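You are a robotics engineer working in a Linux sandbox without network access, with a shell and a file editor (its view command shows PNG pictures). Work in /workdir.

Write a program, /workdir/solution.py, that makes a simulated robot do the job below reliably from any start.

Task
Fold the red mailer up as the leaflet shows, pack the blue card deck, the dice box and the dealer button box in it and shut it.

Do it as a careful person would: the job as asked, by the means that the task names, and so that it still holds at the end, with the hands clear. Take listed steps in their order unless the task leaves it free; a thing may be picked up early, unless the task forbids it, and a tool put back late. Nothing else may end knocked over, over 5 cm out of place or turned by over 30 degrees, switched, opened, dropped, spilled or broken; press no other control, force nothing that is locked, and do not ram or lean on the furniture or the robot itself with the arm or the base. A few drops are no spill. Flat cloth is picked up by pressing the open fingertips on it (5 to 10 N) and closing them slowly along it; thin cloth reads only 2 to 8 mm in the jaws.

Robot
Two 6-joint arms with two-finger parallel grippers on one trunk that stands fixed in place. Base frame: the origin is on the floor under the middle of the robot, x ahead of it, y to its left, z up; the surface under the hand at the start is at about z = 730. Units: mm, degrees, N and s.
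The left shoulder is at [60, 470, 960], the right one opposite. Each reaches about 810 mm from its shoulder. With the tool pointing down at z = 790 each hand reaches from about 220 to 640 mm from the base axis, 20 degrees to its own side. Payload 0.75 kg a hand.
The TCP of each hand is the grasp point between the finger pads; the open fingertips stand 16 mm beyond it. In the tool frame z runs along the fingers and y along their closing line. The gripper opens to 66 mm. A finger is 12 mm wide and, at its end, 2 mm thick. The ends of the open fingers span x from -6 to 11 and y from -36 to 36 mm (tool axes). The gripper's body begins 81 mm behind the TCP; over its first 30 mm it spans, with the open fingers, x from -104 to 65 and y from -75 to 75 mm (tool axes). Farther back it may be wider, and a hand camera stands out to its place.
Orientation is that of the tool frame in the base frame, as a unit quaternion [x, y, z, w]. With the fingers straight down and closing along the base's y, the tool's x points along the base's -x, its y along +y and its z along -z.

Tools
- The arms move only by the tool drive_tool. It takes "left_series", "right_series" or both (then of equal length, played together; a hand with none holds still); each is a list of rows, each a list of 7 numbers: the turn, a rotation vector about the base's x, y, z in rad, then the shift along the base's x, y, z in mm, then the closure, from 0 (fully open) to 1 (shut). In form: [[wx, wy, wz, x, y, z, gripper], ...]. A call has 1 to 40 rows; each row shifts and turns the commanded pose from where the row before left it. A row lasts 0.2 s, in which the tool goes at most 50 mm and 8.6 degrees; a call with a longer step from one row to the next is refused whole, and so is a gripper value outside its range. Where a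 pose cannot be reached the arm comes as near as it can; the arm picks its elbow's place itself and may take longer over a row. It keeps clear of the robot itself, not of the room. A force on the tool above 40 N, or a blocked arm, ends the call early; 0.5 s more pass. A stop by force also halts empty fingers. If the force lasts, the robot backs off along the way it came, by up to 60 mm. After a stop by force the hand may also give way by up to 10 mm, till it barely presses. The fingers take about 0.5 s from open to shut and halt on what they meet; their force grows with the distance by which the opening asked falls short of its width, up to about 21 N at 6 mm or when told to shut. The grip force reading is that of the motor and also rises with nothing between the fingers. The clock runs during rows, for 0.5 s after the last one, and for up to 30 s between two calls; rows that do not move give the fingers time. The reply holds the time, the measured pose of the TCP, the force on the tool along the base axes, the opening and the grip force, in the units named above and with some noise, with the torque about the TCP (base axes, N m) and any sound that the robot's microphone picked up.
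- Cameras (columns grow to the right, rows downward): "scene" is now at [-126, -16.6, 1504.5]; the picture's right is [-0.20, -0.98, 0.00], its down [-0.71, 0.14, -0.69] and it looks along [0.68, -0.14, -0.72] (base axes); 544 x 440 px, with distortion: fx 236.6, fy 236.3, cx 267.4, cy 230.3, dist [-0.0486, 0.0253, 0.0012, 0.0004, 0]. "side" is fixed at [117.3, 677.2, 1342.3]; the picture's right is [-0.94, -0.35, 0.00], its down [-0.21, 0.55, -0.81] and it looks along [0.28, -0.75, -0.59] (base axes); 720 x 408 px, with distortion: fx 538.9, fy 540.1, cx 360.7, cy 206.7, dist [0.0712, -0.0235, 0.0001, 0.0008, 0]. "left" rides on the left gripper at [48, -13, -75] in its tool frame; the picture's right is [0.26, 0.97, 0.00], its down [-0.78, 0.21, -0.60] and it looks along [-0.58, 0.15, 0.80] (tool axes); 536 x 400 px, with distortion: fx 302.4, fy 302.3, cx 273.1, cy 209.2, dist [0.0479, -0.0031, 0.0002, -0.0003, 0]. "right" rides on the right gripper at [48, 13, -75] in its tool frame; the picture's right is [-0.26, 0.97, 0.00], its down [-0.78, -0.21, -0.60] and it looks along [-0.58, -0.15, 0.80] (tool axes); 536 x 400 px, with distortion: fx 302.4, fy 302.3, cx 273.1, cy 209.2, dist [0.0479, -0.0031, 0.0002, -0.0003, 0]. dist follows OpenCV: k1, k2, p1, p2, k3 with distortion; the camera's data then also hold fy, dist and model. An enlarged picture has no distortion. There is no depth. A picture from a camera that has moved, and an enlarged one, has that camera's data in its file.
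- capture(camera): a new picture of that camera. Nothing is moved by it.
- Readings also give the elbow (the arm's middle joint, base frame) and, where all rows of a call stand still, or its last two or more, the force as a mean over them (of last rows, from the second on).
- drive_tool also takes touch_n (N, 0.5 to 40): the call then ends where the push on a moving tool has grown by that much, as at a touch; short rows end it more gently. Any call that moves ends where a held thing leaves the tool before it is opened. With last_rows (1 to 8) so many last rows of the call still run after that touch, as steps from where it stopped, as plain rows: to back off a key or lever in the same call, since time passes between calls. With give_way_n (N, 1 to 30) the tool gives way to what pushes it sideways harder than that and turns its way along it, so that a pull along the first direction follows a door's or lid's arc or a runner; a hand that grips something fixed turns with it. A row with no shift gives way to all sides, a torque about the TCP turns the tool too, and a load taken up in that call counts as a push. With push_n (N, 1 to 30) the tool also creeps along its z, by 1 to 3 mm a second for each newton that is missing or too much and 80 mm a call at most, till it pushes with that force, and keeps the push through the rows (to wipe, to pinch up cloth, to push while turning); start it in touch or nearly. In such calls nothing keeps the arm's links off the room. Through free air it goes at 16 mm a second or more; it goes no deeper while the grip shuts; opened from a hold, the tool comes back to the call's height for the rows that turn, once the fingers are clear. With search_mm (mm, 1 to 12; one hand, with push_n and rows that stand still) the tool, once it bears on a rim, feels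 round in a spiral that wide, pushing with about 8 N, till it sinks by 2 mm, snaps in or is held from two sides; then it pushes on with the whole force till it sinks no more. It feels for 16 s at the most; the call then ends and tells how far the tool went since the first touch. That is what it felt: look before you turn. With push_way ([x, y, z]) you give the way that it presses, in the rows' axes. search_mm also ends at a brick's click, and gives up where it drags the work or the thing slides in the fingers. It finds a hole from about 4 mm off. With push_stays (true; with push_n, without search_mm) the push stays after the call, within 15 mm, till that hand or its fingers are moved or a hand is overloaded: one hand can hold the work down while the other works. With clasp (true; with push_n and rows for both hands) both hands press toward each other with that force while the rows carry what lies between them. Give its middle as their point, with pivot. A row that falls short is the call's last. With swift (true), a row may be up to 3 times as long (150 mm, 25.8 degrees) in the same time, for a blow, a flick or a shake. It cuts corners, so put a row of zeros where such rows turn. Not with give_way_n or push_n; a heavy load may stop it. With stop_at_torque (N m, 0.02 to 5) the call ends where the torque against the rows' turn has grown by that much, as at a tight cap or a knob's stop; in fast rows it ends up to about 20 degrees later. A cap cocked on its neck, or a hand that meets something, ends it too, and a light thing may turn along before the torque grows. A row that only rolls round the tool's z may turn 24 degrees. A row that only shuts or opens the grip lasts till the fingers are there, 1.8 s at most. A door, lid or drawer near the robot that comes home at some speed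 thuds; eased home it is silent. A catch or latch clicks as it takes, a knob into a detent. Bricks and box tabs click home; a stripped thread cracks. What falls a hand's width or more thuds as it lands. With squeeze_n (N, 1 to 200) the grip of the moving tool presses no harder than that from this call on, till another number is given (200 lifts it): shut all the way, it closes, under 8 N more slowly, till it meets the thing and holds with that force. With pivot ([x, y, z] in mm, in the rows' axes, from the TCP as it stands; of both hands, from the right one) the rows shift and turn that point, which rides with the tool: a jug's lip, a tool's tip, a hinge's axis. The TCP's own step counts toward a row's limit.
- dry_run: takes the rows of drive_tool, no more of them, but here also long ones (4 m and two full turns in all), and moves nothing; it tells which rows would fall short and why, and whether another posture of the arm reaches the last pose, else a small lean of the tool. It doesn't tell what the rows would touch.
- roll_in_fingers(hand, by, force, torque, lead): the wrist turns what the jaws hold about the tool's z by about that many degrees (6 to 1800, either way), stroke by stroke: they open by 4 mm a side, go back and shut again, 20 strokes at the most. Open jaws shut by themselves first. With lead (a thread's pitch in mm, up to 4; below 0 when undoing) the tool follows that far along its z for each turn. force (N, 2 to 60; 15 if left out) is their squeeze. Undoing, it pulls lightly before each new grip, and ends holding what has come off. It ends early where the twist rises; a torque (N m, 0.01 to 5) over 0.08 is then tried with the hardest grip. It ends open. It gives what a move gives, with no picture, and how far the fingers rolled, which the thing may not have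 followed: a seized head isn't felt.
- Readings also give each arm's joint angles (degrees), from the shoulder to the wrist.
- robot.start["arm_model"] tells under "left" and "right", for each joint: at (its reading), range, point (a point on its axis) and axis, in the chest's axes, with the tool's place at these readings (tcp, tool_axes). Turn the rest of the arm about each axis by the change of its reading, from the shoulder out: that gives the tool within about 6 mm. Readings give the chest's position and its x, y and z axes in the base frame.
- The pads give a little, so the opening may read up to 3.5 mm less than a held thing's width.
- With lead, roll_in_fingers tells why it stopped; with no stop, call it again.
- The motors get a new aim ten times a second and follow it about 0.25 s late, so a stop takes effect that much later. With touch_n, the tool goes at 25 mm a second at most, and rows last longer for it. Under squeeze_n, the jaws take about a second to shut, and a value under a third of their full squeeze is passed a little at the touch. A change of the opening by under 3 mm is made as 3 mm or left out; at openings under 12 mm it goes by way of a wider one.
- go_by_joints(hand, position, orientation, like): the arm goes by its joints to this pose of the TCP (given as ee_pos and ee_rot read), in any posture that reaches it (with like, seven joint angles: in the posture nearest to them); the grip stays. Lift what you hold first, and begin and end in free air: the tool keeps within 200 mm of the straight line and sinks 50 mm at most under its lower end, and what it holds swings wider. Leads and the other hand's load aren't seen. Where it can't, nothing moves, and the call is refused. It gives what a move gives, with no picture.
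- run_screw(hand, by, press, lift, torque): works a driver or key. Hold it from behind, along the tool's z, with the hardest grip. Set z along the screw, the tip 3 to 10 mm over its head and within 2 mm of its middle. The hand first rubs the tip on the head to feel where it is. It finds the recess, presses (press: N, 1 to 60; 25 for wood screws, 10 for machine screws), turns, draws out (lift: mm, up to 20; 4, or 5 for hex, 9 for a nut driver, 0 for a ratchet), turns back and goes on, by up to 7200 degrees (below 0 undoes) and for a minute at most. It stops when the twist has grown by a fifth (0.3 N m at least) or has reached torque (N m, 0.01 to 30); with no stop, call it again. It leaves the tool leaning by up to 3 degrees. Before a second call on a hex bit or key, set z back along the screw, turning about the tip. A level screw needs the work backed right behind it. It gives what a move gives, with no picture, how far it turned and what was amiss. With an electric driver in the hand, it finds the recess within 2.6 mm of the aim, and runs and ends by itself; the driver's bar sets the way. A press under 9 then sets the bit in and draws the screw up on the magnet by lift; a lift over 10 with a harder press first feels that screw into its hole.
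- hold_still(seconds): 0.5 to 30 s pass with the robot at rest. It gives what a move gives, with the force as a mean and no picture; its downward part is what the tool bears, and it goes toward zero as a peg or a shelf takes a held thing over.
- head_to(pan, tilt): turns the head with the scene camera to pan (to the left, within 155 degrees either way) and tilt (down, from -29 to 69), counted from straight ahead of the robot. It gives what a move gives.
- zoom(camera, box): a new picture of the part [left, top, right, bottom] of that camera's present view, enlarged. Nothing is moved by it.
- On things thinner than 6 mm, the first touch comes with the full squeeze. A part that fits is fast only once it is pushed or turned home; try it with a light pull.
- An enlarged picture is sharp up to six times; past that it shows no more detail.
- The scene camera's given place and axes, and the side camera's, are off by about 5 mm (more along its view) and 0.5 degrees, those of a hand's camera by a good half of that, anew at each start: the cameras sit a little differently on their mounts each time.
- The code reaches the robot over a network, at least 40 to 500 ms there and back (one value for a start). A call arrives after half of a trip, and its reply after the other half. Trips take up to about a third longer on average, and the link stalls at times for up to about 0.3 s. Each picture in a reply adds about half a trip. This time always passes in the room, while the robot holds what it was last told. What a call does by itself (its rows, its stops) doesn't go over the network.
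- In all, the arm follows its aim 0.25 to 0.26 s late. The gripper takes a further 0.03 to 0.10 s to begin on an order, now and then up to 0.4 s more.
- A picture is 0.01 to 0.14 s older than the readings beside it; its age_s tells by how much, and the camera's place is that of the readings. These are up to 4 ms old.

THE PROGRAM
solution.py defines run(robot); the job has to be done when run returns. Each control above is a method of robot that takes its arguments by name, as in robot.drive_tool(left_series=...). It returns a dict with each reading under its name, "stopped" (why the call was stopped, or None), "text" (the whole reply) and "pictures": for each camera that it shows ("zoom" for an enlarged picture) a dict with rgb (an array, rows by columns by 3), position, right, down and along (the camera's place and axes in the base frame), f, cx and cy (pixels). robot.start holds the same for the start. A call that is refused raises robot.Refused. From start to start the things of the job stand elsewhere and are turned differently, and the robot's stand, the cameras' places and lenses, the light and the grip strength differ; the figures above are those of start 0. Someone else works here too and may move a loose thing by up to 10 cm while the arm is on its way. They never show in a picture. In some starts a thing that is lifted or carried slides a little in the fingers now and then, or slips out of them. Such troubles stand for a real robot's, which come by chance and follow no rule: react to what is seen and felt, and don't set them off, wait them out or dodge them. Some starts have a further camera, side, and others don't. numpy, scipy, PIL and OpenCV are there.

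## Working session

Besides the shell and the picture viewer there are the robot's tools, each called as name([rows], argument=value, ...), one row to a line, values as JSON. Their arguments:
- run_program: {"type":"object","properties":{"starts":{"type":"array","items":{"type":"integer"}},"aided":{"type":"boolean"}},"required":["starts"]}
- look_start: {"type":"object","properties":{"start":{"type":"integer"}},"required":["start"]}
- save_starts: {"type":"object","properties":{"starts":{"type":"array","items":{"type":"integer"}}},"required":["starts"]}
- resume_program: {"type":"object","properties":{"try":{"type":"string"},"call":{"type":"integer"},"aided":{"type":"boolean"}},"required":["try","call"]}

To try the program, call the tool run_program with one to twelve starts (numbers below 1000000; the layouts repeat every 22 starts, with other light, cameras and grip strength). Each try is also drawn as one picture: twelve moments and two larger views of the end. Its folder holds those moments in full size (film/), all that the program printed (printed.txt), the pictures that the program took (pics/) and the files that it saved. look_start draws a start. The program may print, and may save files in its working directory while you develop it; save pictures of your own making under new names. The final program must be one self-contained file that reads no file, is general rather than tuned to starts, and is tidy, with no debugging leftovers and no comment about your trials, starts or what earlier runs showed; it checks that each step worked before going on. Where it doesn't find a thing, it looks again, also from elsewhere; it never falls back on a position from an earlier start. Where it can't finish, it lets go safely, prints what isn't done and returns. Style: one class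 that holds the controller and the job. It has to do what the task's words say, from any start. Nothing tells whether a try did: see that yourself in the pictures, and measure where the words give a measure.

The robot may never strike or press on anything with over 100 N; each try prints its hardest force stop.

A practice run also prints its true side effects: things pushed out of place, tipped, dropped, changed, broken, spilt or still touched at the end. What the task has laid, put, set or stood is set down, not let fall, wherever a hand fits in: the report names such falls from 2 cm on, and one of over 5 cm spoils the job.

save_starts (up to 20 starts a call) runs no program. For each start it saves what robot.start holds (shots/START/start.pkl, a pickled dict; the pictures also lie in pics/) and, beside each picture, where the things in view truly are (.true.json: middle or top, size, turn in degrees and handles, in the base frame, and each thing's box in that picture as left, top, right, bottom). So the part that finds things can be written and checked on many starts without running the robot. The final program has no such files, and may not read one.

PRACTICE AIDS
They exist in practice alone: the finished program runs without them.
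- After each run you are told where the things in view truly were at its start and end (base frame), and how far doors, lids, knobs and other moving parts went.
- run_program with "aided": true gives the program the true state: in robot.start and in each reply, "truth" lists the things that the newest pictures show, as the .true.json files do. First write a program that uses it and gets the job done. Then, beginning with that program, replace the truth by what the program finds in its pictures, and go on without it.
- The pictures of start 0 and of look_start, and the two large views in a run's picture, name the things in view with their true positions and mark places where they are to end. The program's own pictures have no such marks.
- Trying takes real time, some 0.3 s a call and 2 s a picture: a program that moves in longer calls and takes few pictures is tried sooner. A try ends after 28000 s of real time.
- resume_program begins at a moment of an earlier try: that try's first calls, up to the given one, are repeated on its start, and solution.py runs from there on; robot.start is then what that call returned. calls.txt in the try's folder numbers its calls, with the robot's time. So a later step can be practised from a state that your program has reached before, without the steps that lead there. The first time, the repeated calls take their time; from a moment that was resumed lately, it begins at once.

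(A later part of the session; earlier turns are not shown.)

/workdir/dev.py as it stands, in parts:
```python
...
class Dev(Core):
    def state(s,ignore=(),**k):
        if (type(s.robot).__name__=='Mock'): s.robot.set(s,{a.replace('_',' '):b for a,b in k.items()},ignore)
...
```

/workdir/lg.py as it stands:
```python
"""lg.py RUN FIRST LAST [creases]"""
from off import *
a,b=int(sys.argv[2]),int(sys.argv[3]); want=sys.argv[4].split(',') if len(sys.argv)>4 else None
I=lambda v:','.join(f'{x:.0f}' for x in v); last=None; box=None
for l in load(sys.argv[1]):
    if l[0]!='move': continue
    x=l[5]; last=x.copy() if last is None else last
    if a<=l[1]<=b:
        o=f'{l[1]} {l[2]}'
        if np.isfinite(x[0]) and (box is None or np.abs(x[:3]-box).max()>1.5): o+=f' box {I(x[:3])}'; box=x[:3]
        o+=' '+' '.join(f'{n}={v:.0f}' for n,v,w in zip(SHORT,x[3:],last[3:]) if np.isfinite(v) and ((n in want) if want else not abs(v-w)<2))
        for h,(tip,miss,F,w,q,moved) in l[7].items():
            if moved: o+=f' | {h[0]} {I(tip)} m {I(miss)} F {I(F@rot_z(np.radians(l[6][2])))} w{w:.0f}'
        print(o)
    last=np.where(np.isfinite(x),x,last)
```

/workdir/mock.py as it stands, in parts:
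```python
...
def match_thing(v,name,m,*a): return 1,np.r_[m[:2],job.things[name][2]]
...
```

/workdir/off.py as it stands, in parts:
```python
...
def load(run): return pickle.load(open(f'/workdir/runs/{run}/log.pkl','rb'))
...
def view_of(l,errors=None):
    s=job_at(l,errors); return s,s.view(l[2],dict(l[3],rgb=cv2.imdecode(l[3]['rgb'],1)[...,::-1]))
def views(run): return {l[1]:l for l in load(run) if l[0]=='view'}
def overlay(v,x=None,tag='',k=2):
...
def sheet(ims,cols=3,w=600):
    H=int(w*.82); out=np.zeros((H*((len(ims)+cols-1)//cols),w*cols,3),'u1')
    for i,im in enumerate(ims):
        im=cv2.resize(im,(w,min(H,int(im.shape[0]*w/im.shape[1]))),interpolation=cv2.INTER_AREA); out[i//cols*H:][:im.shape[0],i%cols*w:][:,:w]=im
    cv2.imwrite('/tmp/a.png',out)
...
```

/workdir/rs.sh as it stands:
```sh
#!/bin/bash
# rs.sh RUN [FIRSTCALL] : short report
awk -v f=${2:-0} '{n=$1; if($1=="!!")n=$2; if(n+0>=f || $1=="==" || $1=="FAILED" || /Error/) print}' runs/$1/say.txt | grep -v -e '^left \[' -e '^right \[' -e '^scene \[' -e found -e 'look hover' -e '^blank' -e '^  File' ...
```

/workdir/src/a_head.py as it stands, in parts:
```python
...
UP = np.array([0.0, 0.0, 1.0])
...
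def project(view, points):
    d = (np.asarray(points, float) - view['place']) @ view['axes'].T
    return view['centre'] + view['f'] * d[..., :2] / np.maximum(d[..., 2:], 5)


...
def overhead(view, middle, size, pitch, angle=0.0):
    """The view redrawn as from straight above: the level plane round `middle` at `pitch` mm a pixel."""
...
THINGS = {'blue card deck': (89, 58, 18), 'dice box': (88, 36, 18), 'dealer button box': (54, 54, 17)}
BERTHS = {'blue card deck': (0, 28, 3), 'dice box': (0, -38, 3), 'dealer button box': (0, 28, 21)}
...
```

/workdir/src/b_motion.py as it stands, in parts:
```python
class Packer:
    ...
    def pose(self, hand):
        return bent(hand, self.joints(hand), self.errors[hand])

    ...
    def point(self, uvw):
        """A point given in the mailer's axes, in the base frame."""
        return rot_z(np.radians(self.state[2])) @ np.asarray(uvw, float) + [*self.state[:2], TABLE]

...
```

View /tmp/a.png

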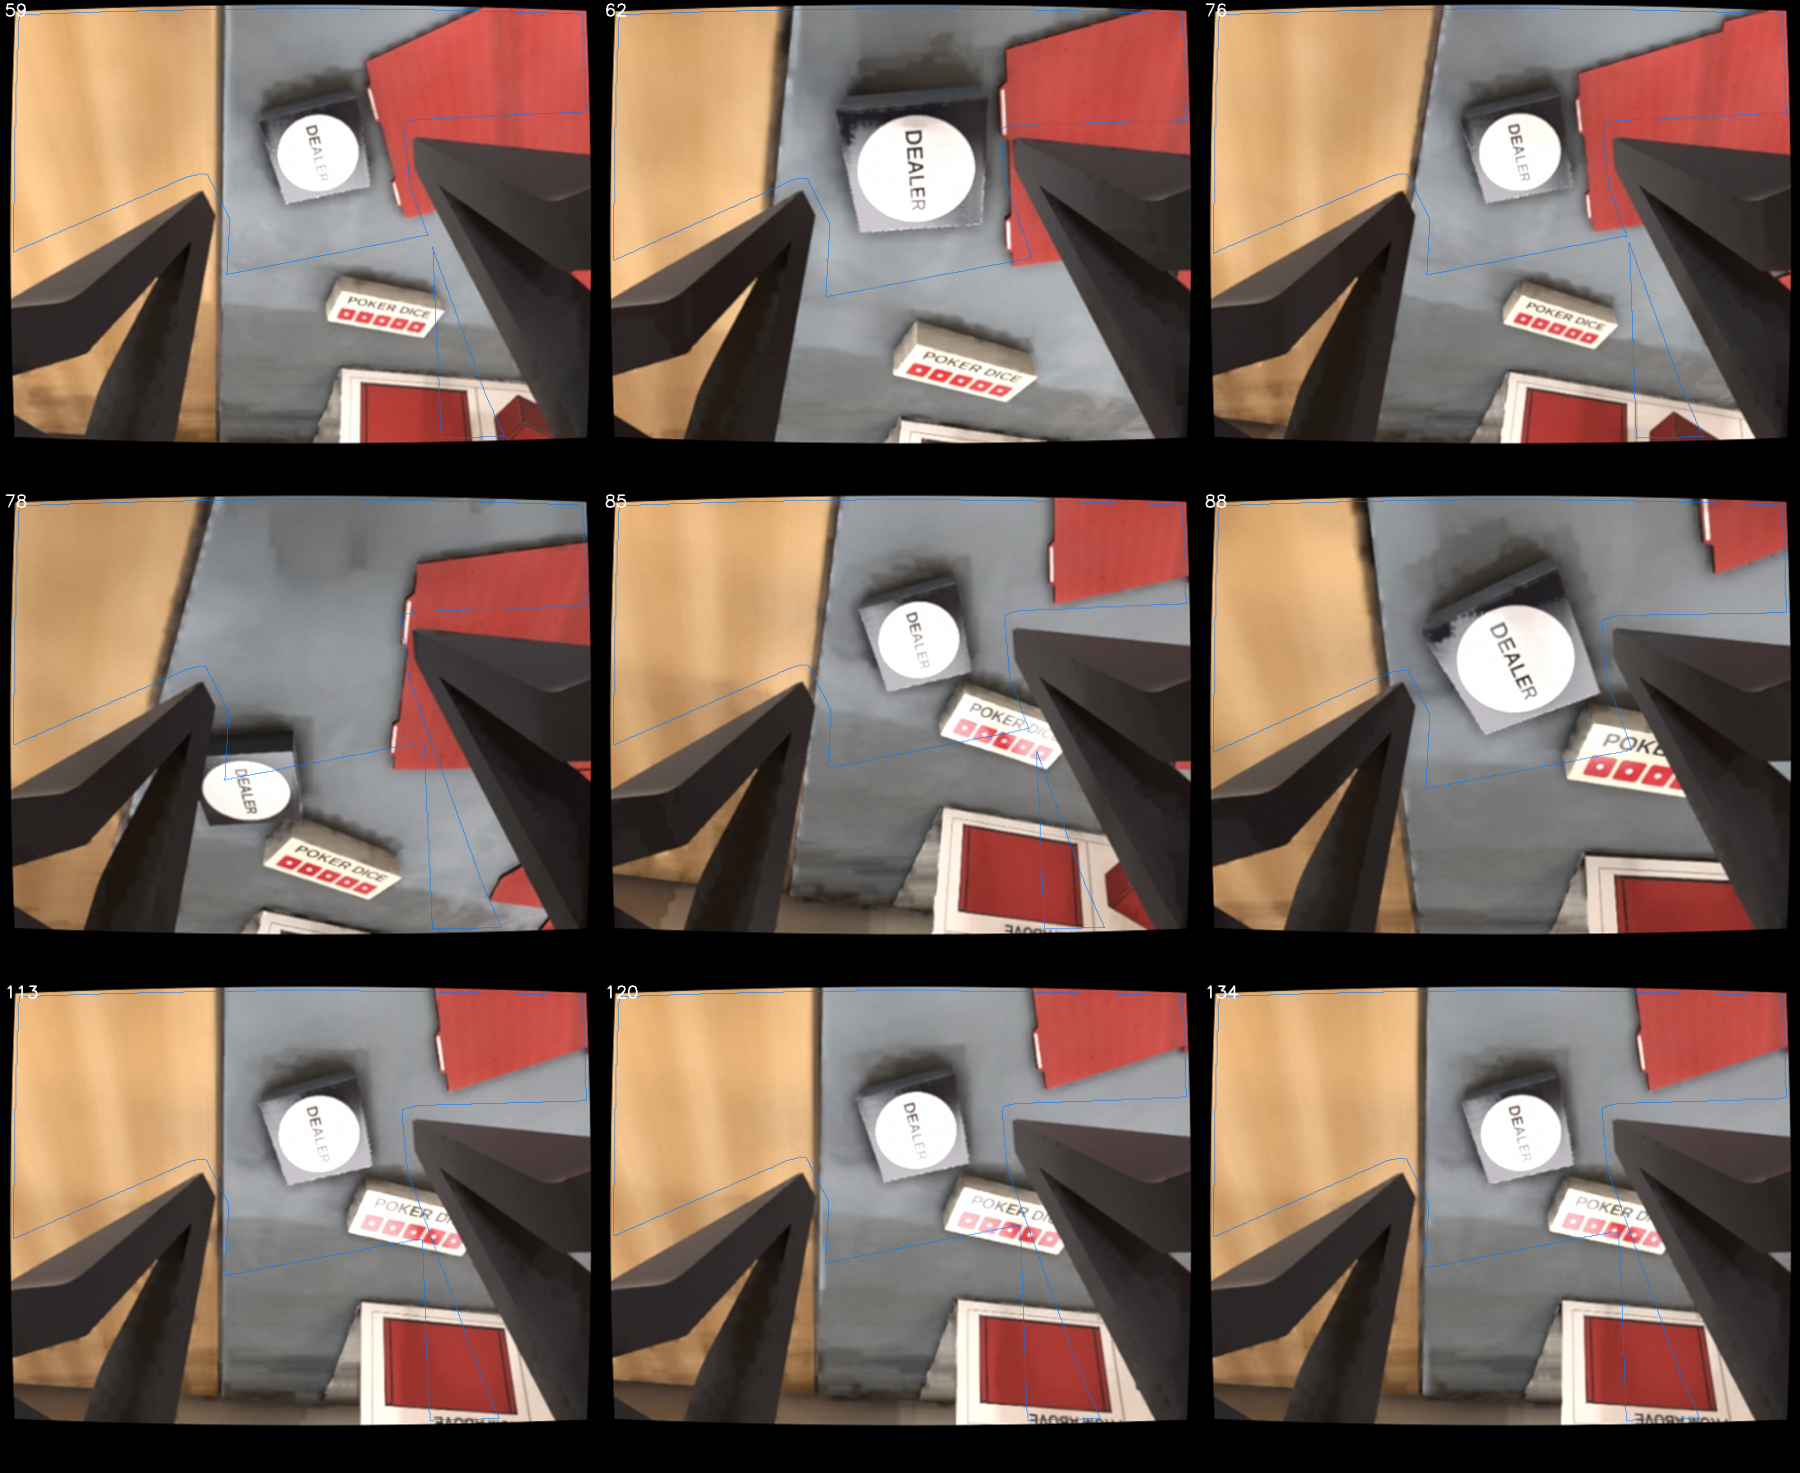

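```bash
cd /workdir && ./rs.sh 057_start4 300 | tail -22; ./rs.sh 057_start7 250 | tail -50
```

```text
== 6 the ears call 203 real 339
== 7 the right wall call 278 real 449
 304 t774 roll_side [0.91] [364.1 -2.2 -1.2] err [10.1 -1.2 -0.2] F=89 B=56 LID=-6(+6) LFE=88 LBE=87 LT=1 LI=1 RFE=87 RBE=85 RO=37 RT=8(+7) RI=13
 309 t789 roll_side [0.93] [364. -0.8 -0.3] err [10. -1.8 0.7] F=88 B=91 LID=-7 TK=11 LFE=88 LBE=86 LT=1 LI=1 RFE=87 RBE=87 RO=35(-3) RT=9(+8) RI=12
 !! 319 latch_side 1261 ['heard: click, click']
 330 t847 roll_side [0.94] [364.4 -0.7 -0.4] err [10.4 -1.7 0.6] F=88 B=90 LID=-9 TK=11 LFE=87 LBE=86 LT=1 LI=1 RFE=90 RBE=90 RO=90 RT=86(-7) RI=93(+8)
== 8 the left wall call 330 real 544
 331 t847 roll_side [0.93] [364.1 -0.8 -0.4] err [10.1 -1.8 0.6] F=89 B=89 LID=-6 TK=10 LFE=87 LBE=86 LT=1 LI=1 RFE=90 RBE=90 RO=90 RT=87(-7) RI=93(+7)
 344 t890 crease_flap [0.93] [366.2 -0.3 -1.1] err [10.2 -1.3 0.9] F=89 B=89 LID=-7 TK=11 LFE=87 LBE=86 LW=1 LT=2 LI=11 RFE=90 RBE=90 RO=90 RT=87(-7) RI=93(+7)
 350 t906 roll_side [0.91] [366.5 -0.2 -1.2] err [10.5 -1.2 0.8] F=89 B=89 LID=-8 TK=11 LFE=88 LBE=88 LW=1 LO=37 LT=7(+5) LI=15 RFE=90 RBE=90 RO=90 RT=87(-7) RI=93(+7)
 !! 359 latch_side 1260 ['heard: click, click']
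 370 t959 roll_side [0.89] [367.7 -0.8 -1.4] err [10.7 -1.8 0.6] F=90 B=89 LID=-8 TK=11 LFE=90 LBE=90 LW=1 LO=90 LT=87(-8) LI=93(+8) RFE=90 RBE=90 RO=90 RT=87(-6) RI=93(+7)
== 9 packing the blue card deck call 370 real 623
 371 t959 pack [0.89] [367.8 -0.8 -1.3] err [10.8 -1.8 0.7] F=89 B=89 LID=-8 TK=11 LFE=90 LBE=90 LW=1 LO=90 LT=87(-8) LI=93(+8) RFE=90 RBE=90 RO=90 RT=87(-6) RI=93(+7)
 381 t975 pack [0.9] [367.9 -0.8 -1.3] err [10.9 -1.8 0.7] F=89 B=89 LID=-8 TK=11 LFE=90 LBE=90 LW=1 LO=90 LT=87(-8) LI=93(+8) RFE=90 RBE=90 RW=1 RO=90 RT=87(-6) RI=93(+7)
 396 t999 pack [0.91] [367.8 -0.9 -1.3] err [10.8 -1.9 0.7] F=89 B=89 LID=-8 TK=11 LFE=90 LBE=90 LW=1 LO=90 LT=87(-8) LI=93(+8) RFE=90 RBE=90 RW=1 RO=90 RT=87 RI=93(+7)
 404 t1020 pack [0.86] [368.5 -1.7 -1.4] err [10.5 -1.7 0.6] F=89 B=89 LID=-8 TK=11 LFE=90 LBE=90 LW=1 LO=90 LT=87(-8) LI=93(+8) RFE=90 RBE=90 RW=1 RO=90 RT=87(-6) RI=93(+7)
== 10 packing the dice box call 405 real 657
 406 t1020 pack [0.86] [368.6 -1.8 -1.3] err [10.6 -1.8 0.7] F=89 B=89 LID=-8 TK=11 LFE=90 LBE=90 LW=1 LO=90 LT=87(-8) LI=93(+8) RFE=90 RBE=90 RW=1 RO=90 RT=87(-6) RI=93(+7)
 421 t1045 pack [0.86] [368.6 -1.8 -1.3] err [10.6 -1.8 0.7] F=89 B=89 LID=-8 TK=11 LFE=90 LBE=90 LW=1 LO=90 LT=87 LI=93(+8) RFE=90 RBE=90 RW=1 RO=90 RT=87(-6) RI=93(+7)
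 430 t1066 pack [0.84] [368.6 -1.8 -1.3] err [10.6 -1.8 0.7] F=89 B=89 LID=-8 TK=11 LFE=90 LBE=90 LW=1 LO=90 LT=87(-8) LI=93(+8) RFE=90 RBE=90 RW=1 RO=90 RT=87(-6) RI=93(+7)
FAILED ^^^
== 0 finding the mailer call 0 real 0
== 1 clearing the table call 37 real 49
== 2 turning the blank call 92 real 114
== 3 the front wall call 117 real 166
== 4 the back wall call 164 real 235
== 5 turning the mailer back call 203 real 322
== 6 the ears call 213 real 336
== 7 the right wall call 246 real 402
 263 t608 crease_flap [0.92] [360. 0.9 0. ] err [2. 0.9 0. ] F=87 B=53 LID=-7(+3) TK=15 LFE=86 LBE=81 LW=1 RFE=84 RBE=84(+3) RT=2 RI=8
 273 t632 roll_side [0.92] [360.1 0.9 0. ] err [2.1 1.9 0. ] F=86 B=53 LID=-5(+5) TK=15 LFE=87 LBE=84 LW=1 RFE=84 RBE=83 RO=37 RT=4(+3) RI=16
 278 t646 roll_side [0.9] [358.7 2.1 0.4] err [1.7 1.1 0.4] F=86 B=90 LID=-6 TK=19 LFE=86 LBE=82 LW=1 RFE=84 RBE=87 RO=34 RT=1 RI=19(+5)
 !! 283 bend_knee 1241 ['stopped in row 11 (right hand): the held thing left the tool; the commanded pose is now the measured one']
 !! 289 latch_side 1261 ['heard: click, click']
 299 t699 roll_side [0.9] [373.3 -9.5 2.4] err [2.3 0.5 0.4] F=88 B=90 LID=-5 TK=17 LFE=85 LBE=81 LW=1 RFE=90 RBE=90 RO=90 RT=86 RI=93
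== 8 the left wall call 299 real 491
 300 t699 roll_side [0.91] [372.8 -9.5 2.3] err [1.8 0.5 0.3] F=89 B=89 LID=-4 TK=16 LFE=85 LBE=82 LW=1 RFE=90 RBE=90 RO=90 RT=87 RI=93
 315 t740 crease_flap [0.88] [376.9 -12.3 1.8] err [1.9 0.7 0.8] F=89 B=89 LID=-5 TK=17 LFE=86 LBE=82 LW=1 LT=1 LI=8 RFE=90 RBE=90 RO=90 RT=87 RI=93
 322 t755 roll_side [0.88] [377.2 -12.7 1.9] err [2.2 0.3 0.9] F=89 B=89 LID=-8 TK=19 LFE=85 LBE=84 LO=37 LT=5(+3) LI=15 RFE=90 RBE=90 RO=90 RT=87 RI=93
 !! 328 latch_side 1249 ['stopped in row 5 (left hand): the force on the tool passed its limit at 40 N (the readings are from after the stop); the commanded pose is now the measured one']
 333 t782 roll_side [0.75] [383.2 -9.8 1.9] err [2.2 1.2 0.9] F=89 B=89 LID=-7 TK=18 LFE=86 LBE=86 LO=52(+3) LT=19(-20) LI=30(+16) RFE=90 RBE=90 RO=90 RT=87 RI=93
 346 t803 roll_side [0.78] [362.7 -4. -0.3] err [1.7 1. 0.7] F=90 B=89 LID=-7 TK=18 LFE=87 LBE=86 LO=50 LT=30(-9) LI=23(+9) RFE=90 RBE=90 RO=90 RT=87 RI=93
 351 t812 roll_side [0.77] [362.5 -4.5 -0.4] err [1.5 0.5 0.6] F=90 B=89 LID=-7 TK=18 LFE=87 LBE=83(-3) LO=53 LT=50 LI=40 RFE=90 RBE=90 RO=90 RT=87 RI=93
 !! 357 latch_side 1249 ['stopped in row 6 (left hand): the force on the tool passed its limit at 40 N (the readings are from after the stop); the commanded pose is now the measured one']
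 362 t842 roll_side [0.87] [365.8 0.3 0.3] err [1.8 1.3 0.3] F=90 B=89 LID=-6 TK=18 LFE=88 LBE=87 LO=50 LT=56(+6) LI=8(-7) RFE=90 RBE=90 RO=90 RT=87 RI=93
 369 t854 roll_side [0.86] [366.3 -0.7 0. ] err [2.3 0.3 0. ] F=90 B=89 LID=-6 TK=18 LFE=88 LBE=86 LO=49 LT=63 RFE=90 RBE=90 RO=90 RT=87 RI=93
 !! 375 latch_side 1249 ['stopped in row 6 (left hand): the force on the tool passed its limit at 40 N (the readings are from after the stop); the commanded pose is now the measured one']
 380 t884 roll_side [0.89] [370.7 4. 0.4] err [1.7 1. 0.4] F=90 B=89 LID=-6 TK=18 LFE=87 LBE=86 LO=50 LT=63(+13) LI=-2(-17) RFE=90 RBE=90 RO=90 RT=87 RI=93
 387 t895 roll_side [0.85] [370.9 1.9 0.4] err [1.9 0.9 0.4] F=90 B=89 LID=-6 TK=17 LFE=88 LBE=86 LO=50 LT=64 LI=-3 RFE=90 RBE=90 RO=90 RT=87 RI=93
 !! 393 latch_side 1249 ['stopped in row 6 (left hand): the force on the tool passed its limit at 40 N (the readings are from after the stop); the commanded pose is now the measured one']
 398 t926 roll_side [0.88] [376.1 5.1 0.9] err [2.1 1.1 0.9] F=90 B=89 LID=-6 TK=17 LFE=87 LBE=86 LO=50 LT=65(+15) LI=-3(-18) RFE=90 RBE=90 RO=90 RT=87 RI=93
 405 t937 roll_side [0.88] [376.9 4.2 0.8] err [1.9 0.2 0.8] F=90 B=89 LID=-6 TK=18 LFE=87 LBE=86 LO=49 LT=65 LI=-3 RFE=90 RBE=90 RO=90 RT=87 RI=93
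 !! 411 latch_side 1249 ['stopped in row 6 (left hand): the force on the tool passed its limit at 40 N (the readings are from after the stop); the commanded pose is now the measured one']
 416 t968 roll_side [0.88] [382. 8.7 0.9] err [2. 0.7 0.9] F=90 B=89 LID=-5 TK=17 LFE=87 LBE=86 LO=49 LT=65(+15) LI=-3(-18) RFE=90 RBE=90 RO=90 RT=87 RI=93
 429 t989 roll_side [0.89] [360.5 0.6 0. ] err [1.5 0.6 0. ] F=90 B=89 LID=-5 TK=17 LFE=87 LBE=87 LO=50 LT=57(+7) LI=7(-8) RFE=90 RBE=90 RO=90 RT=87 RI=93
 434 t998 roll_side [0.89] [360.6 -0. 0. ] err [1.6 1. 0. ] F=90 B=89 LID=-5 TK=17 LFE=88 LBE=86 LO=49 LT=62 RFE=90 RBE=90 RO=90 RT=87 RI=93
 !! 440 latch_side 1249 ['stopped in row 6 (left hand): the force on the tool passed its limit at 40 N (the readings are from after the stop); the commanded pose is now the measured one']
 445 t1028 roll_side [0.89] [365.2 4.8 0.3] err [1.2 0.8 0.3] F=90 B=89 LID=-5 TK=17 LFE=88 LBE=87 LO=50 LT=64(+13) LI=-2(-17) RFE=90 RBE=90 RO=90 RT=87 RI=93
 452 t1040 roll_side [0.88] [364.9 3.3 0.4] err [1.9 0.3 0.4] F=90 B=89 LID=-5 TK=17 LFE=87 LBE=86 LO=49 LT=65 LI=-3 RFE=90 RBE=90 RO=90 RT=87 RI=93
 !! 458 latch_side 1249 ['stopped in row 6 (left hand): the force on the tool passed its limit at 40 N (the readings are from after the stop); the commanded pose is now the measured one']
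 463 t1071 roll_side [0.91] [369.3 7.3 0.4] err [2.3 1.3 0.4] F=90 B=89 LID=-5 TK=17 LFE=87 LBE=86 LO=49 LT=65(+15) LI=-3(-18) RFE=90 RBE=90 RO=90 RT=87 RI=93
 470 t1082 roll_side [0.9] [369.4 6.6 0.5] err [2.4 0.6 0.5] F=90 B=89 LID=-5 TK=18 LFE=87 LBE=86 LO=49 LT=65 LI=-3 RFE=90 RBE=90 RO=90 RT=87 RI=93
 !! 476 latch_side 1249 ['stopped in row 6 (left hand): the force on the tool passed its limit at 40 N (the readings are from after the stop); the commanded pose is now the measured one']
FAILED Traceback (most recent call last):
 raise RuntimeError('no attempt worked')
RuntimeError: no attempt worked
```

```bash
cd /workdir && python lg.py 057_start7 315 333 LO,LT,LI,F,B | cut -c1-220; echo; python lg.py 057_start7 278 292 RO,RT,RI,F,B | cut -c1-220; echo;  python lg.py 057_start4 350 362 LO,LT,LI,F,B | cut -c1-220; grep -e '^left \[' -e '^right \[' -e '^scene \[' -e blank runs/057_start{4,7}/say.txt
```

```text
316 raise_side box 375,-13,1 F=88 B=91 LO=0 LT=-2 LI=11 | l -14,240,63 m -4,3,0 F 2,-1,3 w66
317 raise_side F=88 B=91 LO=0 LT=-2 LI=11 | l -15,236,33 m -4,3,1 F -3,1,5 w66
318 raise_side F=88 B=91 LO=0 LT=-2 LI=11 | l -11,234,31 m -0,1,-1 F -5,3,4 w66
319 raise_side F=88 LO=1 LT=2 LI=15 | l -7,200,32 m 4,1,1 F -4,4,4 w66
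320 raise_side F=88 LO=47 LT=2 LI=15 | l -8,154,123 m 2,-2,1 F 1,-2,3 w66
321 raise_side F=88 B=89 LT=1 LI=14 | l -9,244,110 m 2,-1,1 F 1,-1,3 w66
323 bend_knee F=88 B=89 LO=39 LT=1 LI=14 | l -8,241,73 m 2,0,2 F -4,3,4 w66
324 bend_knee LO=90 LT=6 LI=19 | l -8,104,72 m 3,1,2 F -5,5,5 w66
325 bend_knee LO=90 LT=76 LI=31 | l -3,79,54 m 7,2,4 F -2,10,4 w47
326 bend_knee box 376,-15,1 LO=88 LT=56 LI=20 | l -7,87,77 m 4,-1,3 F 6,-9,-2 w26
327 bend_knee LO=90 LT=74 LI=24 | l -6,84,67 m 4,-3,20 F -13,19,26 w26
328 latch_side LO=90 LT=72 LI=24 | l -6,77,67 m 0,0,0 F 3,-7,3 w41
329 release box 378,-16,1 F=88 B=89 LT=39 LI=15 | l -7,98,137 m 3,-5,11 F 5,-9,-3 w46
330 retire F=88 B=89 | l -60,411,197 m 3,-4,13 F 5,-3,-1 w46
331 release box 381,-11,1 F=88 B=89 | r 1,-83,123 m 14,8,23 F -1,0,-6 w29
332 retire LO=49 LT=39 LI=15 | r -77,-374,208 m 13,10,24 F 6,3,1 w29

279 bend_knee box 357,1,0 B=91 RO=35 RT=1 RI=15 | r -10,-240,71 m 1,0,-0 F -4,-3,4 w66
280 bend_knee B=91 RO=90 RT=5 RI=19 | r -10,-104,68 m 1,-1,-2 F -5,-5,4 w66
281 bend_knee F=85 B=91 RO=90 RT=81 RI=32 | r -10,-75,53 m 1,2,3 F -3,-8,4 w46
282 bend_knee box 356,3,-1 F=85 RO=88 RT=61 RI=21 | r -10,-86,76 m 1,2,2 F 4,9,-2 w26
284 move F=86 B=90 RO=90 RT=98 RI=46 | r -11,-84,49 m -0,4,3 F -3,-7,6 w24
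284 bend_knee F=86 B=90 RO=90 RT=98 RI=46 | r -11,-84,49 m -0,4,3 F -3,-7,6 w24
285 latch_side F=86 B=89 RO=89 RT=98 RI=56 | r -12,-79,11 m -1,2,-0 F -3,-6,4 w40
286 latch_side F=86 B=90 RO=90 RT=69 RI=111 | r -11,-92,11 m 0,2,0 F 6,8,-0 w8
287 latch_side box 359,0,1 F=86 RO=90 RT=70 RI=107 | r -12,-97,34 m -1,-2,-2 F 2,5,-6 w20
288 latch_side F=86 RO=90 RT=70 RI=110 | r -11,-95,36 m 0,-1,0 F -3,-6,1 w9
289 latch_side F=87 B=91 RO=90 RT=80 RI=100 | r -11,-95,17 m -0,-1,-5 F 1,1,17 w9
290 latch_side F=88 RO=90 RT=80 RI=99 | r -12,-96,23 m -1,-2,-1 F 3,4,-4 w23
291 latch_side F=88 RO=90 RT=80 RI=99 | r -11,-96,87 m -0,-1,-1 F -1,-1,-6 w23
292 latch_side F=88 RO=90 RT=80 RI=99 | r -11,-94,87 m -0,-2,-1 F -4,-7,1 w0

351 bend_knee box 356,1,-2 F=88 B=91 LO=39 LT=1 LI=16 | l -13,242,70 m -2,2,-0 F -5,2,3 w66
352 bend_knee LO=90 LT=4 LI=19 | l -12,106,71 m -1,3,1 F -4,5,5 w66
353 bend_knee F=88 LO=90 LT=80 LI=33 | l -10,78,52 m 1,1,2 F -3,6,3 w47
354 bend_knee LO=88 LT=59 LI=22 | l -9,89,77 m 2,1,3 F 6,-8,-2 w25
355 bend_knee F=88 LO=90 LT=100 LI=37 | l -9,87,53 m 1,-1,6 F -5,10,8 w25
356 latch_side F=88 LO=90 LT=99 LI=53 | l -10,80,16 m 1,-0,5 F -4,9,5 w40
357 latch_side box 358,0,-2 F=88 LO=90 LT=72 LI=108 | l -9,95,17 m 2,1,6 F 4,-7,0 w9
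358 latch_side F=88 LO=90 LT=80 LI=100 | l -12,98,36 m -1,4,-1 F -0,-1,-6 w20
359 latch_side F=89 LO=90 LT=81 LI=100 | l -12,95,37 m -1,1,1 F -0,0,2 w9
360 latch_side F=89 LO=90 LT=84 LI=97 | l -11,95,17 m -0,1,-5 F -1,1,14 w9
361 latch_side F=89 LO=90 LT=83 LI=96 | l -11,95,26 m -0,0,1 F 4,-8,-5 w23
362 latch_side LO=90 LT=83 LI=96 | l -12,96,88 m -1,1,0 F -2,-0,-5 w23
runs/057_start4/say.txt:left [-0.7 -0.   0.2  1.9 -2.4 -1.9  0.  -0.  -0.  -0.1 -0.3 -0.1] [-0.3  2.4 -3.2  0.6  1.6 -5.2] [ 0.1 -0.2  0. ]
runs/057_start4/say.txt:right [ 0.1  0.  -0.5 -0.6 -2.7  3.5  0.   0.  -0.  -0.2 -0.2  0. ] [-1.  -1.9 -3.1 -0.3  1.   0.1] [0.2 0.1 0.1]
runs/057_start4/say.txt:scene [10.4 -4.7  2.3] [0.1 0.4 0.2]
runs/057_start4/say.txt:blank True [283.5 -53.5 -19.6] true [273. -51. -20.]
runs/057_start4/say.txt:left [-0.7 -0.   0.1  1.9 -2.4 -1.9 -0.  -0.  -0.  -0.1 -0.3 -0.1] [-0.3  2.4 -3.2  0.6  1.6 -5.3] [ 0.1 -0.2  0. ]
runs/057_start4/say.txt:right [ 0.1 -0.1 -0.4 -0.6 -2.7  3.5  0.   0.  -0.  -0.3 -0.2  0. ] [-0.9 -1.9 -3.1 -0.3  1.1  0.1] [0.2 0.1 0.1]
runs/057_start4/say.txt:scene [10.4 -3.9  2.4] [0.1 0.4 0.2]
runs/057_start4/say.txt:blank True [283.5 -53.5 -19.6] true [273. -51. -20.]
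runs/057_start4/say.txt:== 2 turning the blank call 100 real 138
runs/057_start4/say.txt: 101 t211 look turn_blank [0.97] [283.5 -53.5 -19.6] err [10.5 -2.5  0.4] 
runs/057_start4/say.txt: 109 t239 look turn_blank [0.97] [332.1   2.9  33.3] err [10.1 -2.1  0.3] 
runs/057_start4/say.txt: 118 t262 look turn_blank [0.97] [367.7  -5.1  76.5] err [ 9.7 -2.1  0.5] 
runs/057_start4/say.txt: 126 t281 look turn_blank [0.94] [350.1 -20.3  94.1] err [ 9.1 -2.3  0.1] B=1
runs/057_start7/say.txt:left [-0.2 -0.5  0.7 -0.  -0.3  0.8 -0.   0.1 -0.1 -0.1 -0.  -0.1] [ 0.3  0.6 -1.4 -2.4  0.2  2.9] [ 0.1 -0.1 -0. ]
runs/057_start7/say.txt:right [ 1.  -0.   0.  -1.8 -1.5 -0.4 -0.   0.  -0.  -0.2 -0.1  0. ] [-0.4  0.2 -3.6  0.3  1.5  0.1] [ 0.1 -0.2 -0. ]
runs/057_start7/say.txt:scene [ 0.7 -7.1  7.6] [0.8 0.3 0.2]
runs/057_start7/say.txt:blank True [353.1  55.3 -38.9] true [352.  54. -40.]
runs/057_start7/say.txt:left [-0.2 -0.6  0.7 -0.  -0.3  0.8  0.   0.1 -0.1 -0.1 -0.  -0.1] [ 0.4  0.8 -1.5 -2.4  0.2  2.9] [ 0.1 -0.1 -0. ]
runs/057_start7/say.txt:right [ 1.  -0.   0.  -1.8 -1.5 -0.4  0.   0.  -0.  -0.2 -0.2  0. ] [-0.4  0.  -3.7  0.2  1.3  0.3] [ 0.1 -0.2 -0. ]
runs/057_start7/say.txt:scene [ 0.1 -7.3  7.2] [0.8 0.3 0.2]
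runs/057_start7/say.txt:blank True [352.9  55.4 -38.9] true [352.  54. -40.]
runs/057_start7/say.txt:== 2 turning the blank call 92 real 114
runs/057_start7/say.txt:  93 t166 look turn_blank [0.99] [353.   55.3 -39. ] err [1.  1.3 1. ] 
runs/057_start7/say.txt: 101 t190 look turn_blank [0.98] [302.6   5.9  12.1] err [1.6 1.9 0.1] 
runs/057_start7/say.txt: 109 t210 look turn_blank [0.96] [347.8  -7.   61.6] err [0.8 2.  0.6] 
runs/057_start7/say.txt: 117 t228 look turn_blank [0.98] [355.  -12.3  87. ] err [1.  1.7 1. ] LW=1
```

```bash
cd /workdir && python - <<'E'
from off import *
ims=[]
for run in ('057_start4','057_start1','057_start5'):
    L=load(run); st={l[2]:l[1] for l in L if l[0]=='stage'}; V=views(run); print(run,st)
    cs=[c for c in V if V[c][2]=='scene']
    want=[st[10],st[11],st[12]] if 12 in st else [st[10],431]
    for c in want:
        c=max(k for k in cs if k<=c)
        s,v=view_of(V[c]); p=overhead(v,s.point((0,0,21)),(220,260),.5,0); ims.append(overlay(p,None,f'{run[-1]} {c}',1))
        for name in THINGS:
            middle = s.point(np.add(BERTHS[name], UP * THINGS[name][2]))
            angles = [s.state[2] + quarter + off for quarter in range(0, 360, 90) for off in range(-15, 16, 5)]
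            print(c,name,match_thing(v, name, middle, 30, 1.5, angles),[(t['centre'],t['yaw']) for t in V[c][6] if t['name']==name])
sheet(ims,4,440)
E
```

```text
057_start4 {0: 0, 1: 37, 2: 100, 3: 126, 4: 160, 5: 193, 6: 203, 7: 278, 8: 330, 9: 370, 10: 405}
405 blue card deck (0.7339290380477905, array([369.2,  26.3,  -1.4])) [([359.0, 28.0, 742.0], -91.0)]
405 dice box (0.30864593386650085, array([380.2, -17.5,  -1.4])) [([532.0, -344.0, 739.0], 180.0)]
405 dealer button box (0.41305243968963623, array([347.4,  16.9, -11.4])) [([529.0, -462.0, 738.0], 3.0)]
431 blue card deck (0.7384775280952454, array([369.3,  26.2,  -1.3])) [([359.0, 28.0, 742.0], -91.0)]
431 dice box (0.5029432773590088, array([366.2, -41.2, 178.7])) [([356.0, -39.0, 742.0], 178.0)]
431 dealer button box (0.4141068458557129, array([347.5,  16.8, -11.3])) [([529.0, -462.0, 738.0], 3.0)]
057_start1 {0: 0, 1: 37, 2: 101, 3: 126, 4: 159, 5: 201, 6: 211, 7: 245, 8: 296, 9: 336, 10: 358, 11: 383, 12: 408, 13: 440, 14: 471}
358 blue card deck (0.7167472839355469, array([370.5,  25.8,   1.1])) [([372.0, 25.0, 742.0], 90.0)]
358 dice box (0.3241186738014221, array([383.3, -16. ,   1.1])) [([538.0, -348.0, 739.0], -1.0)]
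358 dealer button box (0.42010703682899475, array([361.2,  39.1,   1.1])) [([540.0, -448.0, 738.0], -13.0)]
383 blue card deck (0.7151843905448914, array([370.4,  26. ,   1. ])) [([373.0, 25.0, 742.0], 90.0)]
383 dice box (0.5704268217086792, array([377.5, -39.9,   1. ])) [([380.0, -41.0, 742.0], -1.0)]
383 dealer button box (0.4199824333190918, array([361.1,  39.3,   1. ])) [([540.0, -448.0, 738.0], -13.0)]
408 blue card deck (0.16619640588760376, array([387.4,   9.8,  86. ])) [([372.0, 22.0, 742.0], 91.0)]
408 dice box (0.5696107149124146, array([377.6, -40. ,   1. ])) [([380.0, -41.0, 742.0], -1.0)]
408 dealer button box (0.9791457056999207, array([376.3,  24.1,  -4. ])) [([379.0, 23.0, 759.0], 2.0)]
057_start5 {0: 0, 1: 37, 2: 90, 3: 107, 4: 141, 5: 181, 6: 191, 7: 224, 8: 275, 9: 313, 10: 338, 11: 371, 12: 396, 13: 448, 14: 483}
338 blue card deck (0.7243294715881348, array([355.7,  24.9,  -0.2])) [([361.0, 23.0, 742.0], 89.0)]
338 dice box (0.29893946647644043, array([355.6, -17.1,  -0.2])) [([545.0, -345.0, 739.0], -180.0)]
338 dealer button box (0.41711652278900146, array([337.7,  35.5,   9.8])) [([545.0, -446.0, 738.0], 89.0)]
371 blue card deck (0.7258075475692749, array([356.3,  26.1,  -0.2])) [([362.0, 24.0, 742.0], 89.0)]
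371 dice box (0.5645289421081543, array([357.6, -36.9, 179.8])) [([363.0, -37.0, 742.0], 180.0)]
371 dealer button box (0.4136909544467926, array([338.3,  36.7,   9.8])) [([545.0, -446.0, 738.0], 89.0)]
396 blue card deck (0.18495586514472961, array([374.4,  14.1,  89.7])) [([362.0, 25.0, 742.0], 89.0)]
396 dice box (0.5577137470245361, array([357.6, -36.9, 179.7])) [([363.0, -37.0, 742.0], 180.0)]
396 dealer button box (0.9792941808700562, array([362.4,  29.1,  89.7])) [([368.0, 28.0, 759.0], 89.0)]
```

View /tmp/a.png

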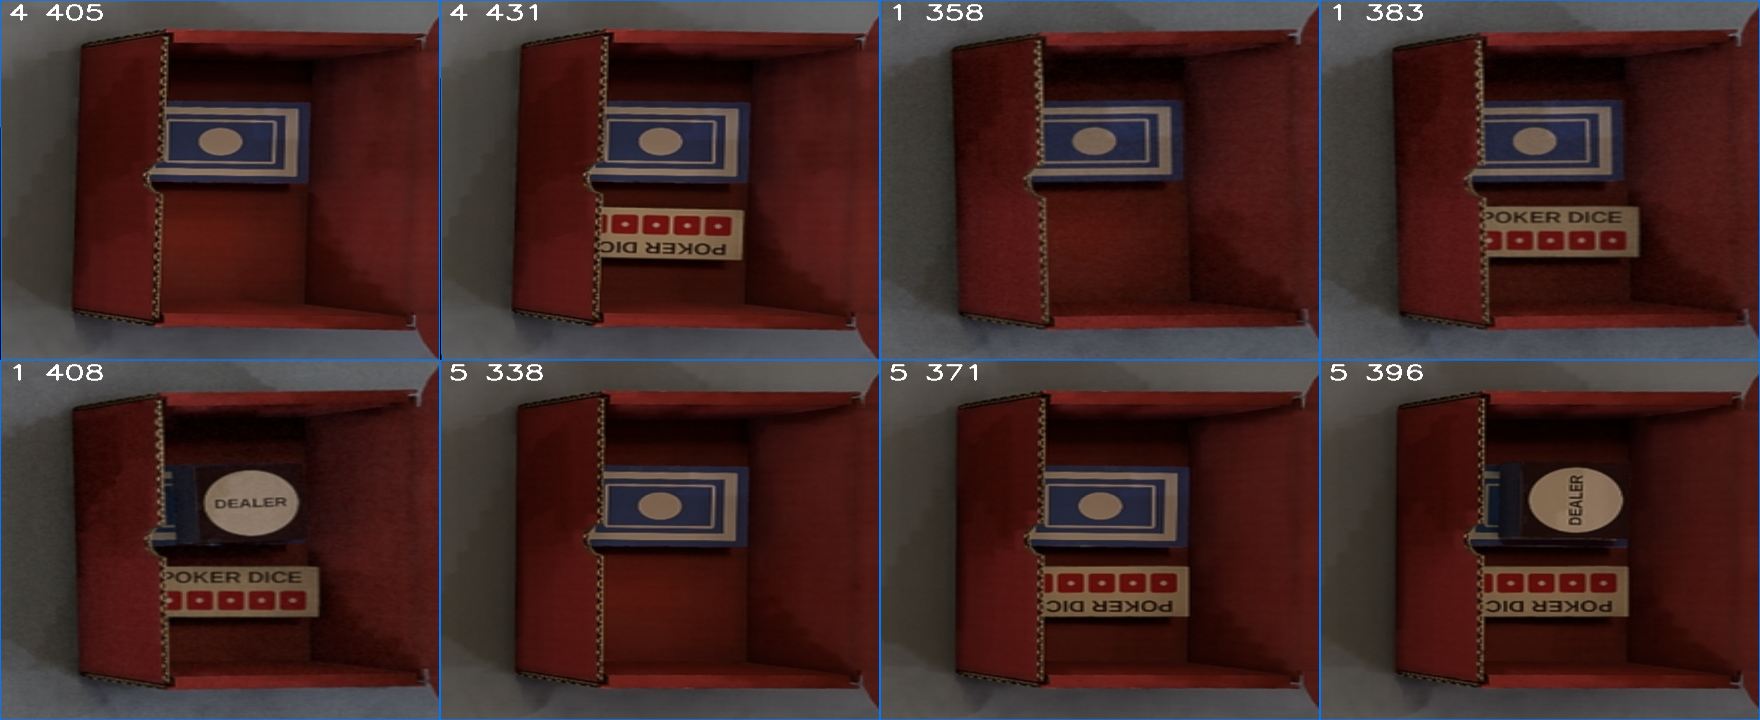

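```bash
cd /workdir && cat > x/things_set.py <<'E'
import sys; sys.path.insert(0,'/workdir')
from off import *
def collect(runs):
    out=[]
    for run in runs:
        L=load(run); st=sorted((l[1],l[2]) for l in L if l[0]=='stage'); seen=set()
        for l in L:
            if l[0]!='view' or not l[6]: continue
            stage=max([k for c,k in st if c<l[1]] or [0])
            if stage not in (1,9,10,11): continue
            s,v=view_of(l)
            for t in l[6]:
                if t['name'] in THINGS and t['tilt']<5:
                    top=np.array(t['centre'])+UP*THINGS[t['name']][2]/2; px=project(v,top); h,w=v['clear'].shape
                    key=(t['name'],l[2],tuple(np.round(top/3)),tuple(np.round(v['place']/8)),round(v['f']/100))
                    if key in seen or not(25<px[0]<w-25 and 25<px[1]<h-25) or v['clear'][int(px[1]),int(px[0])]<.5: continue
                    if l[2]!='scene' and np.linalg.norm(s.pose(l[2])[0][:2]-top[:2])>70: continue
                    seen.add(key); out.append(dict(run=run,call=l[1],name=t['name'],top=top,yaw=t['yaw']+(90 if 'deck' in t['name'] else 0),view={k:v[k] for k in ('rgb','clear','card','place','axes','f','centre','camera')},inbox=top[2]>749.5))
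    return out
if __name__=='__main__':
    S=collect(sys.argv[1:]); pickle.dump(S,open('/tmp/things.pkl','wb'))
    from collections import Counter
    print(Counter((e['name'],e['view']['camera'],e['inbox']) for e in S))
E
ls runs | tail -15; python x/things_set.py 057_start{1,2,4,5,6,7} && python - <<'E'
from off import *
S=pickle.load(open('/tmp/things.pkl','rb')); ims=[]
for name in THINGS:
    c=[e for e in S if e['name']==name and e['view']['camera']!='scene' and e['run'] in('057_start1','057_start5','057_start2')]
    c.sort(key=lambda e:e['view']['place'][2])
    for e in c[:2]:
        sc,p=match_thing(e['view'],name,e['top'],14,.5,e['yaw']+np.arange(-4,4.1,.5))
        if 'dice' in name:
            sc2,p2=match_thing(e['view'],name,e['top'],14,.5,e['yaw']+180+np.arange(-4,4.1,.5))
            if sc2>sc: p=p2
        pl=overhead(e['view'],np.r_[p[:2],e['top'][2]],(110,90),1/6,p[2]); im=np.clip(pl['rgb']*1.2,0,255).astype('u1')[...,::-1].copy()
        for u in range(-50,51,10): cv2.line(im,(330+u*6,0),(330+u*6,12),(0,255,255))
        for u in range(-40,41,10): cv2.line(im,(0,270+u*6),(12,270+u*6),(0,255,255))
        ims.append(im); print(name,p,e['yaw'])
out=np.vstack([np.hstack(ims[0::2]),np.hstack(ims[1::2])]); cv2.imwrite('/tmp/a.png',out)
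E
```

```text
050_start7
051_start0
051_start3
052_start3
052_start7
053_start7
054_start7
055_start7
056_start3
057_start1
057_start2
057_start4
057_start5
057_start6
057_start7
Counter({('blue card deck', 'left', np.False_): 22, ('dealer button box', 'right', np.False_): 21, ('dice box', 'right', np.False_): 17, ('blue card deck', 'scene', np.False_): 15, ('dealer button box', 'scene', np.False_): 14, ('dice box', 'scene', np.False_): 11, ('blue card deck', 'scene', np.True_): 6, ('dice box', 'scene', np.True_): 6, ('dealer button box', 'scene', np.True_): 2})
blue card deck [537.5 401.  180. ] 180.0
blue card deck [539.5 400.1 179. ] 179.0
dice box [ 536.  -345.    -0.5] -1.0
dice box [ 617.5 -291.5 -179.5] -180.0
dealer button box [ 538.5 -445.6  -12.5] -13.0
dealer button box [ 540.  -445.4   89. ] 89.0
```

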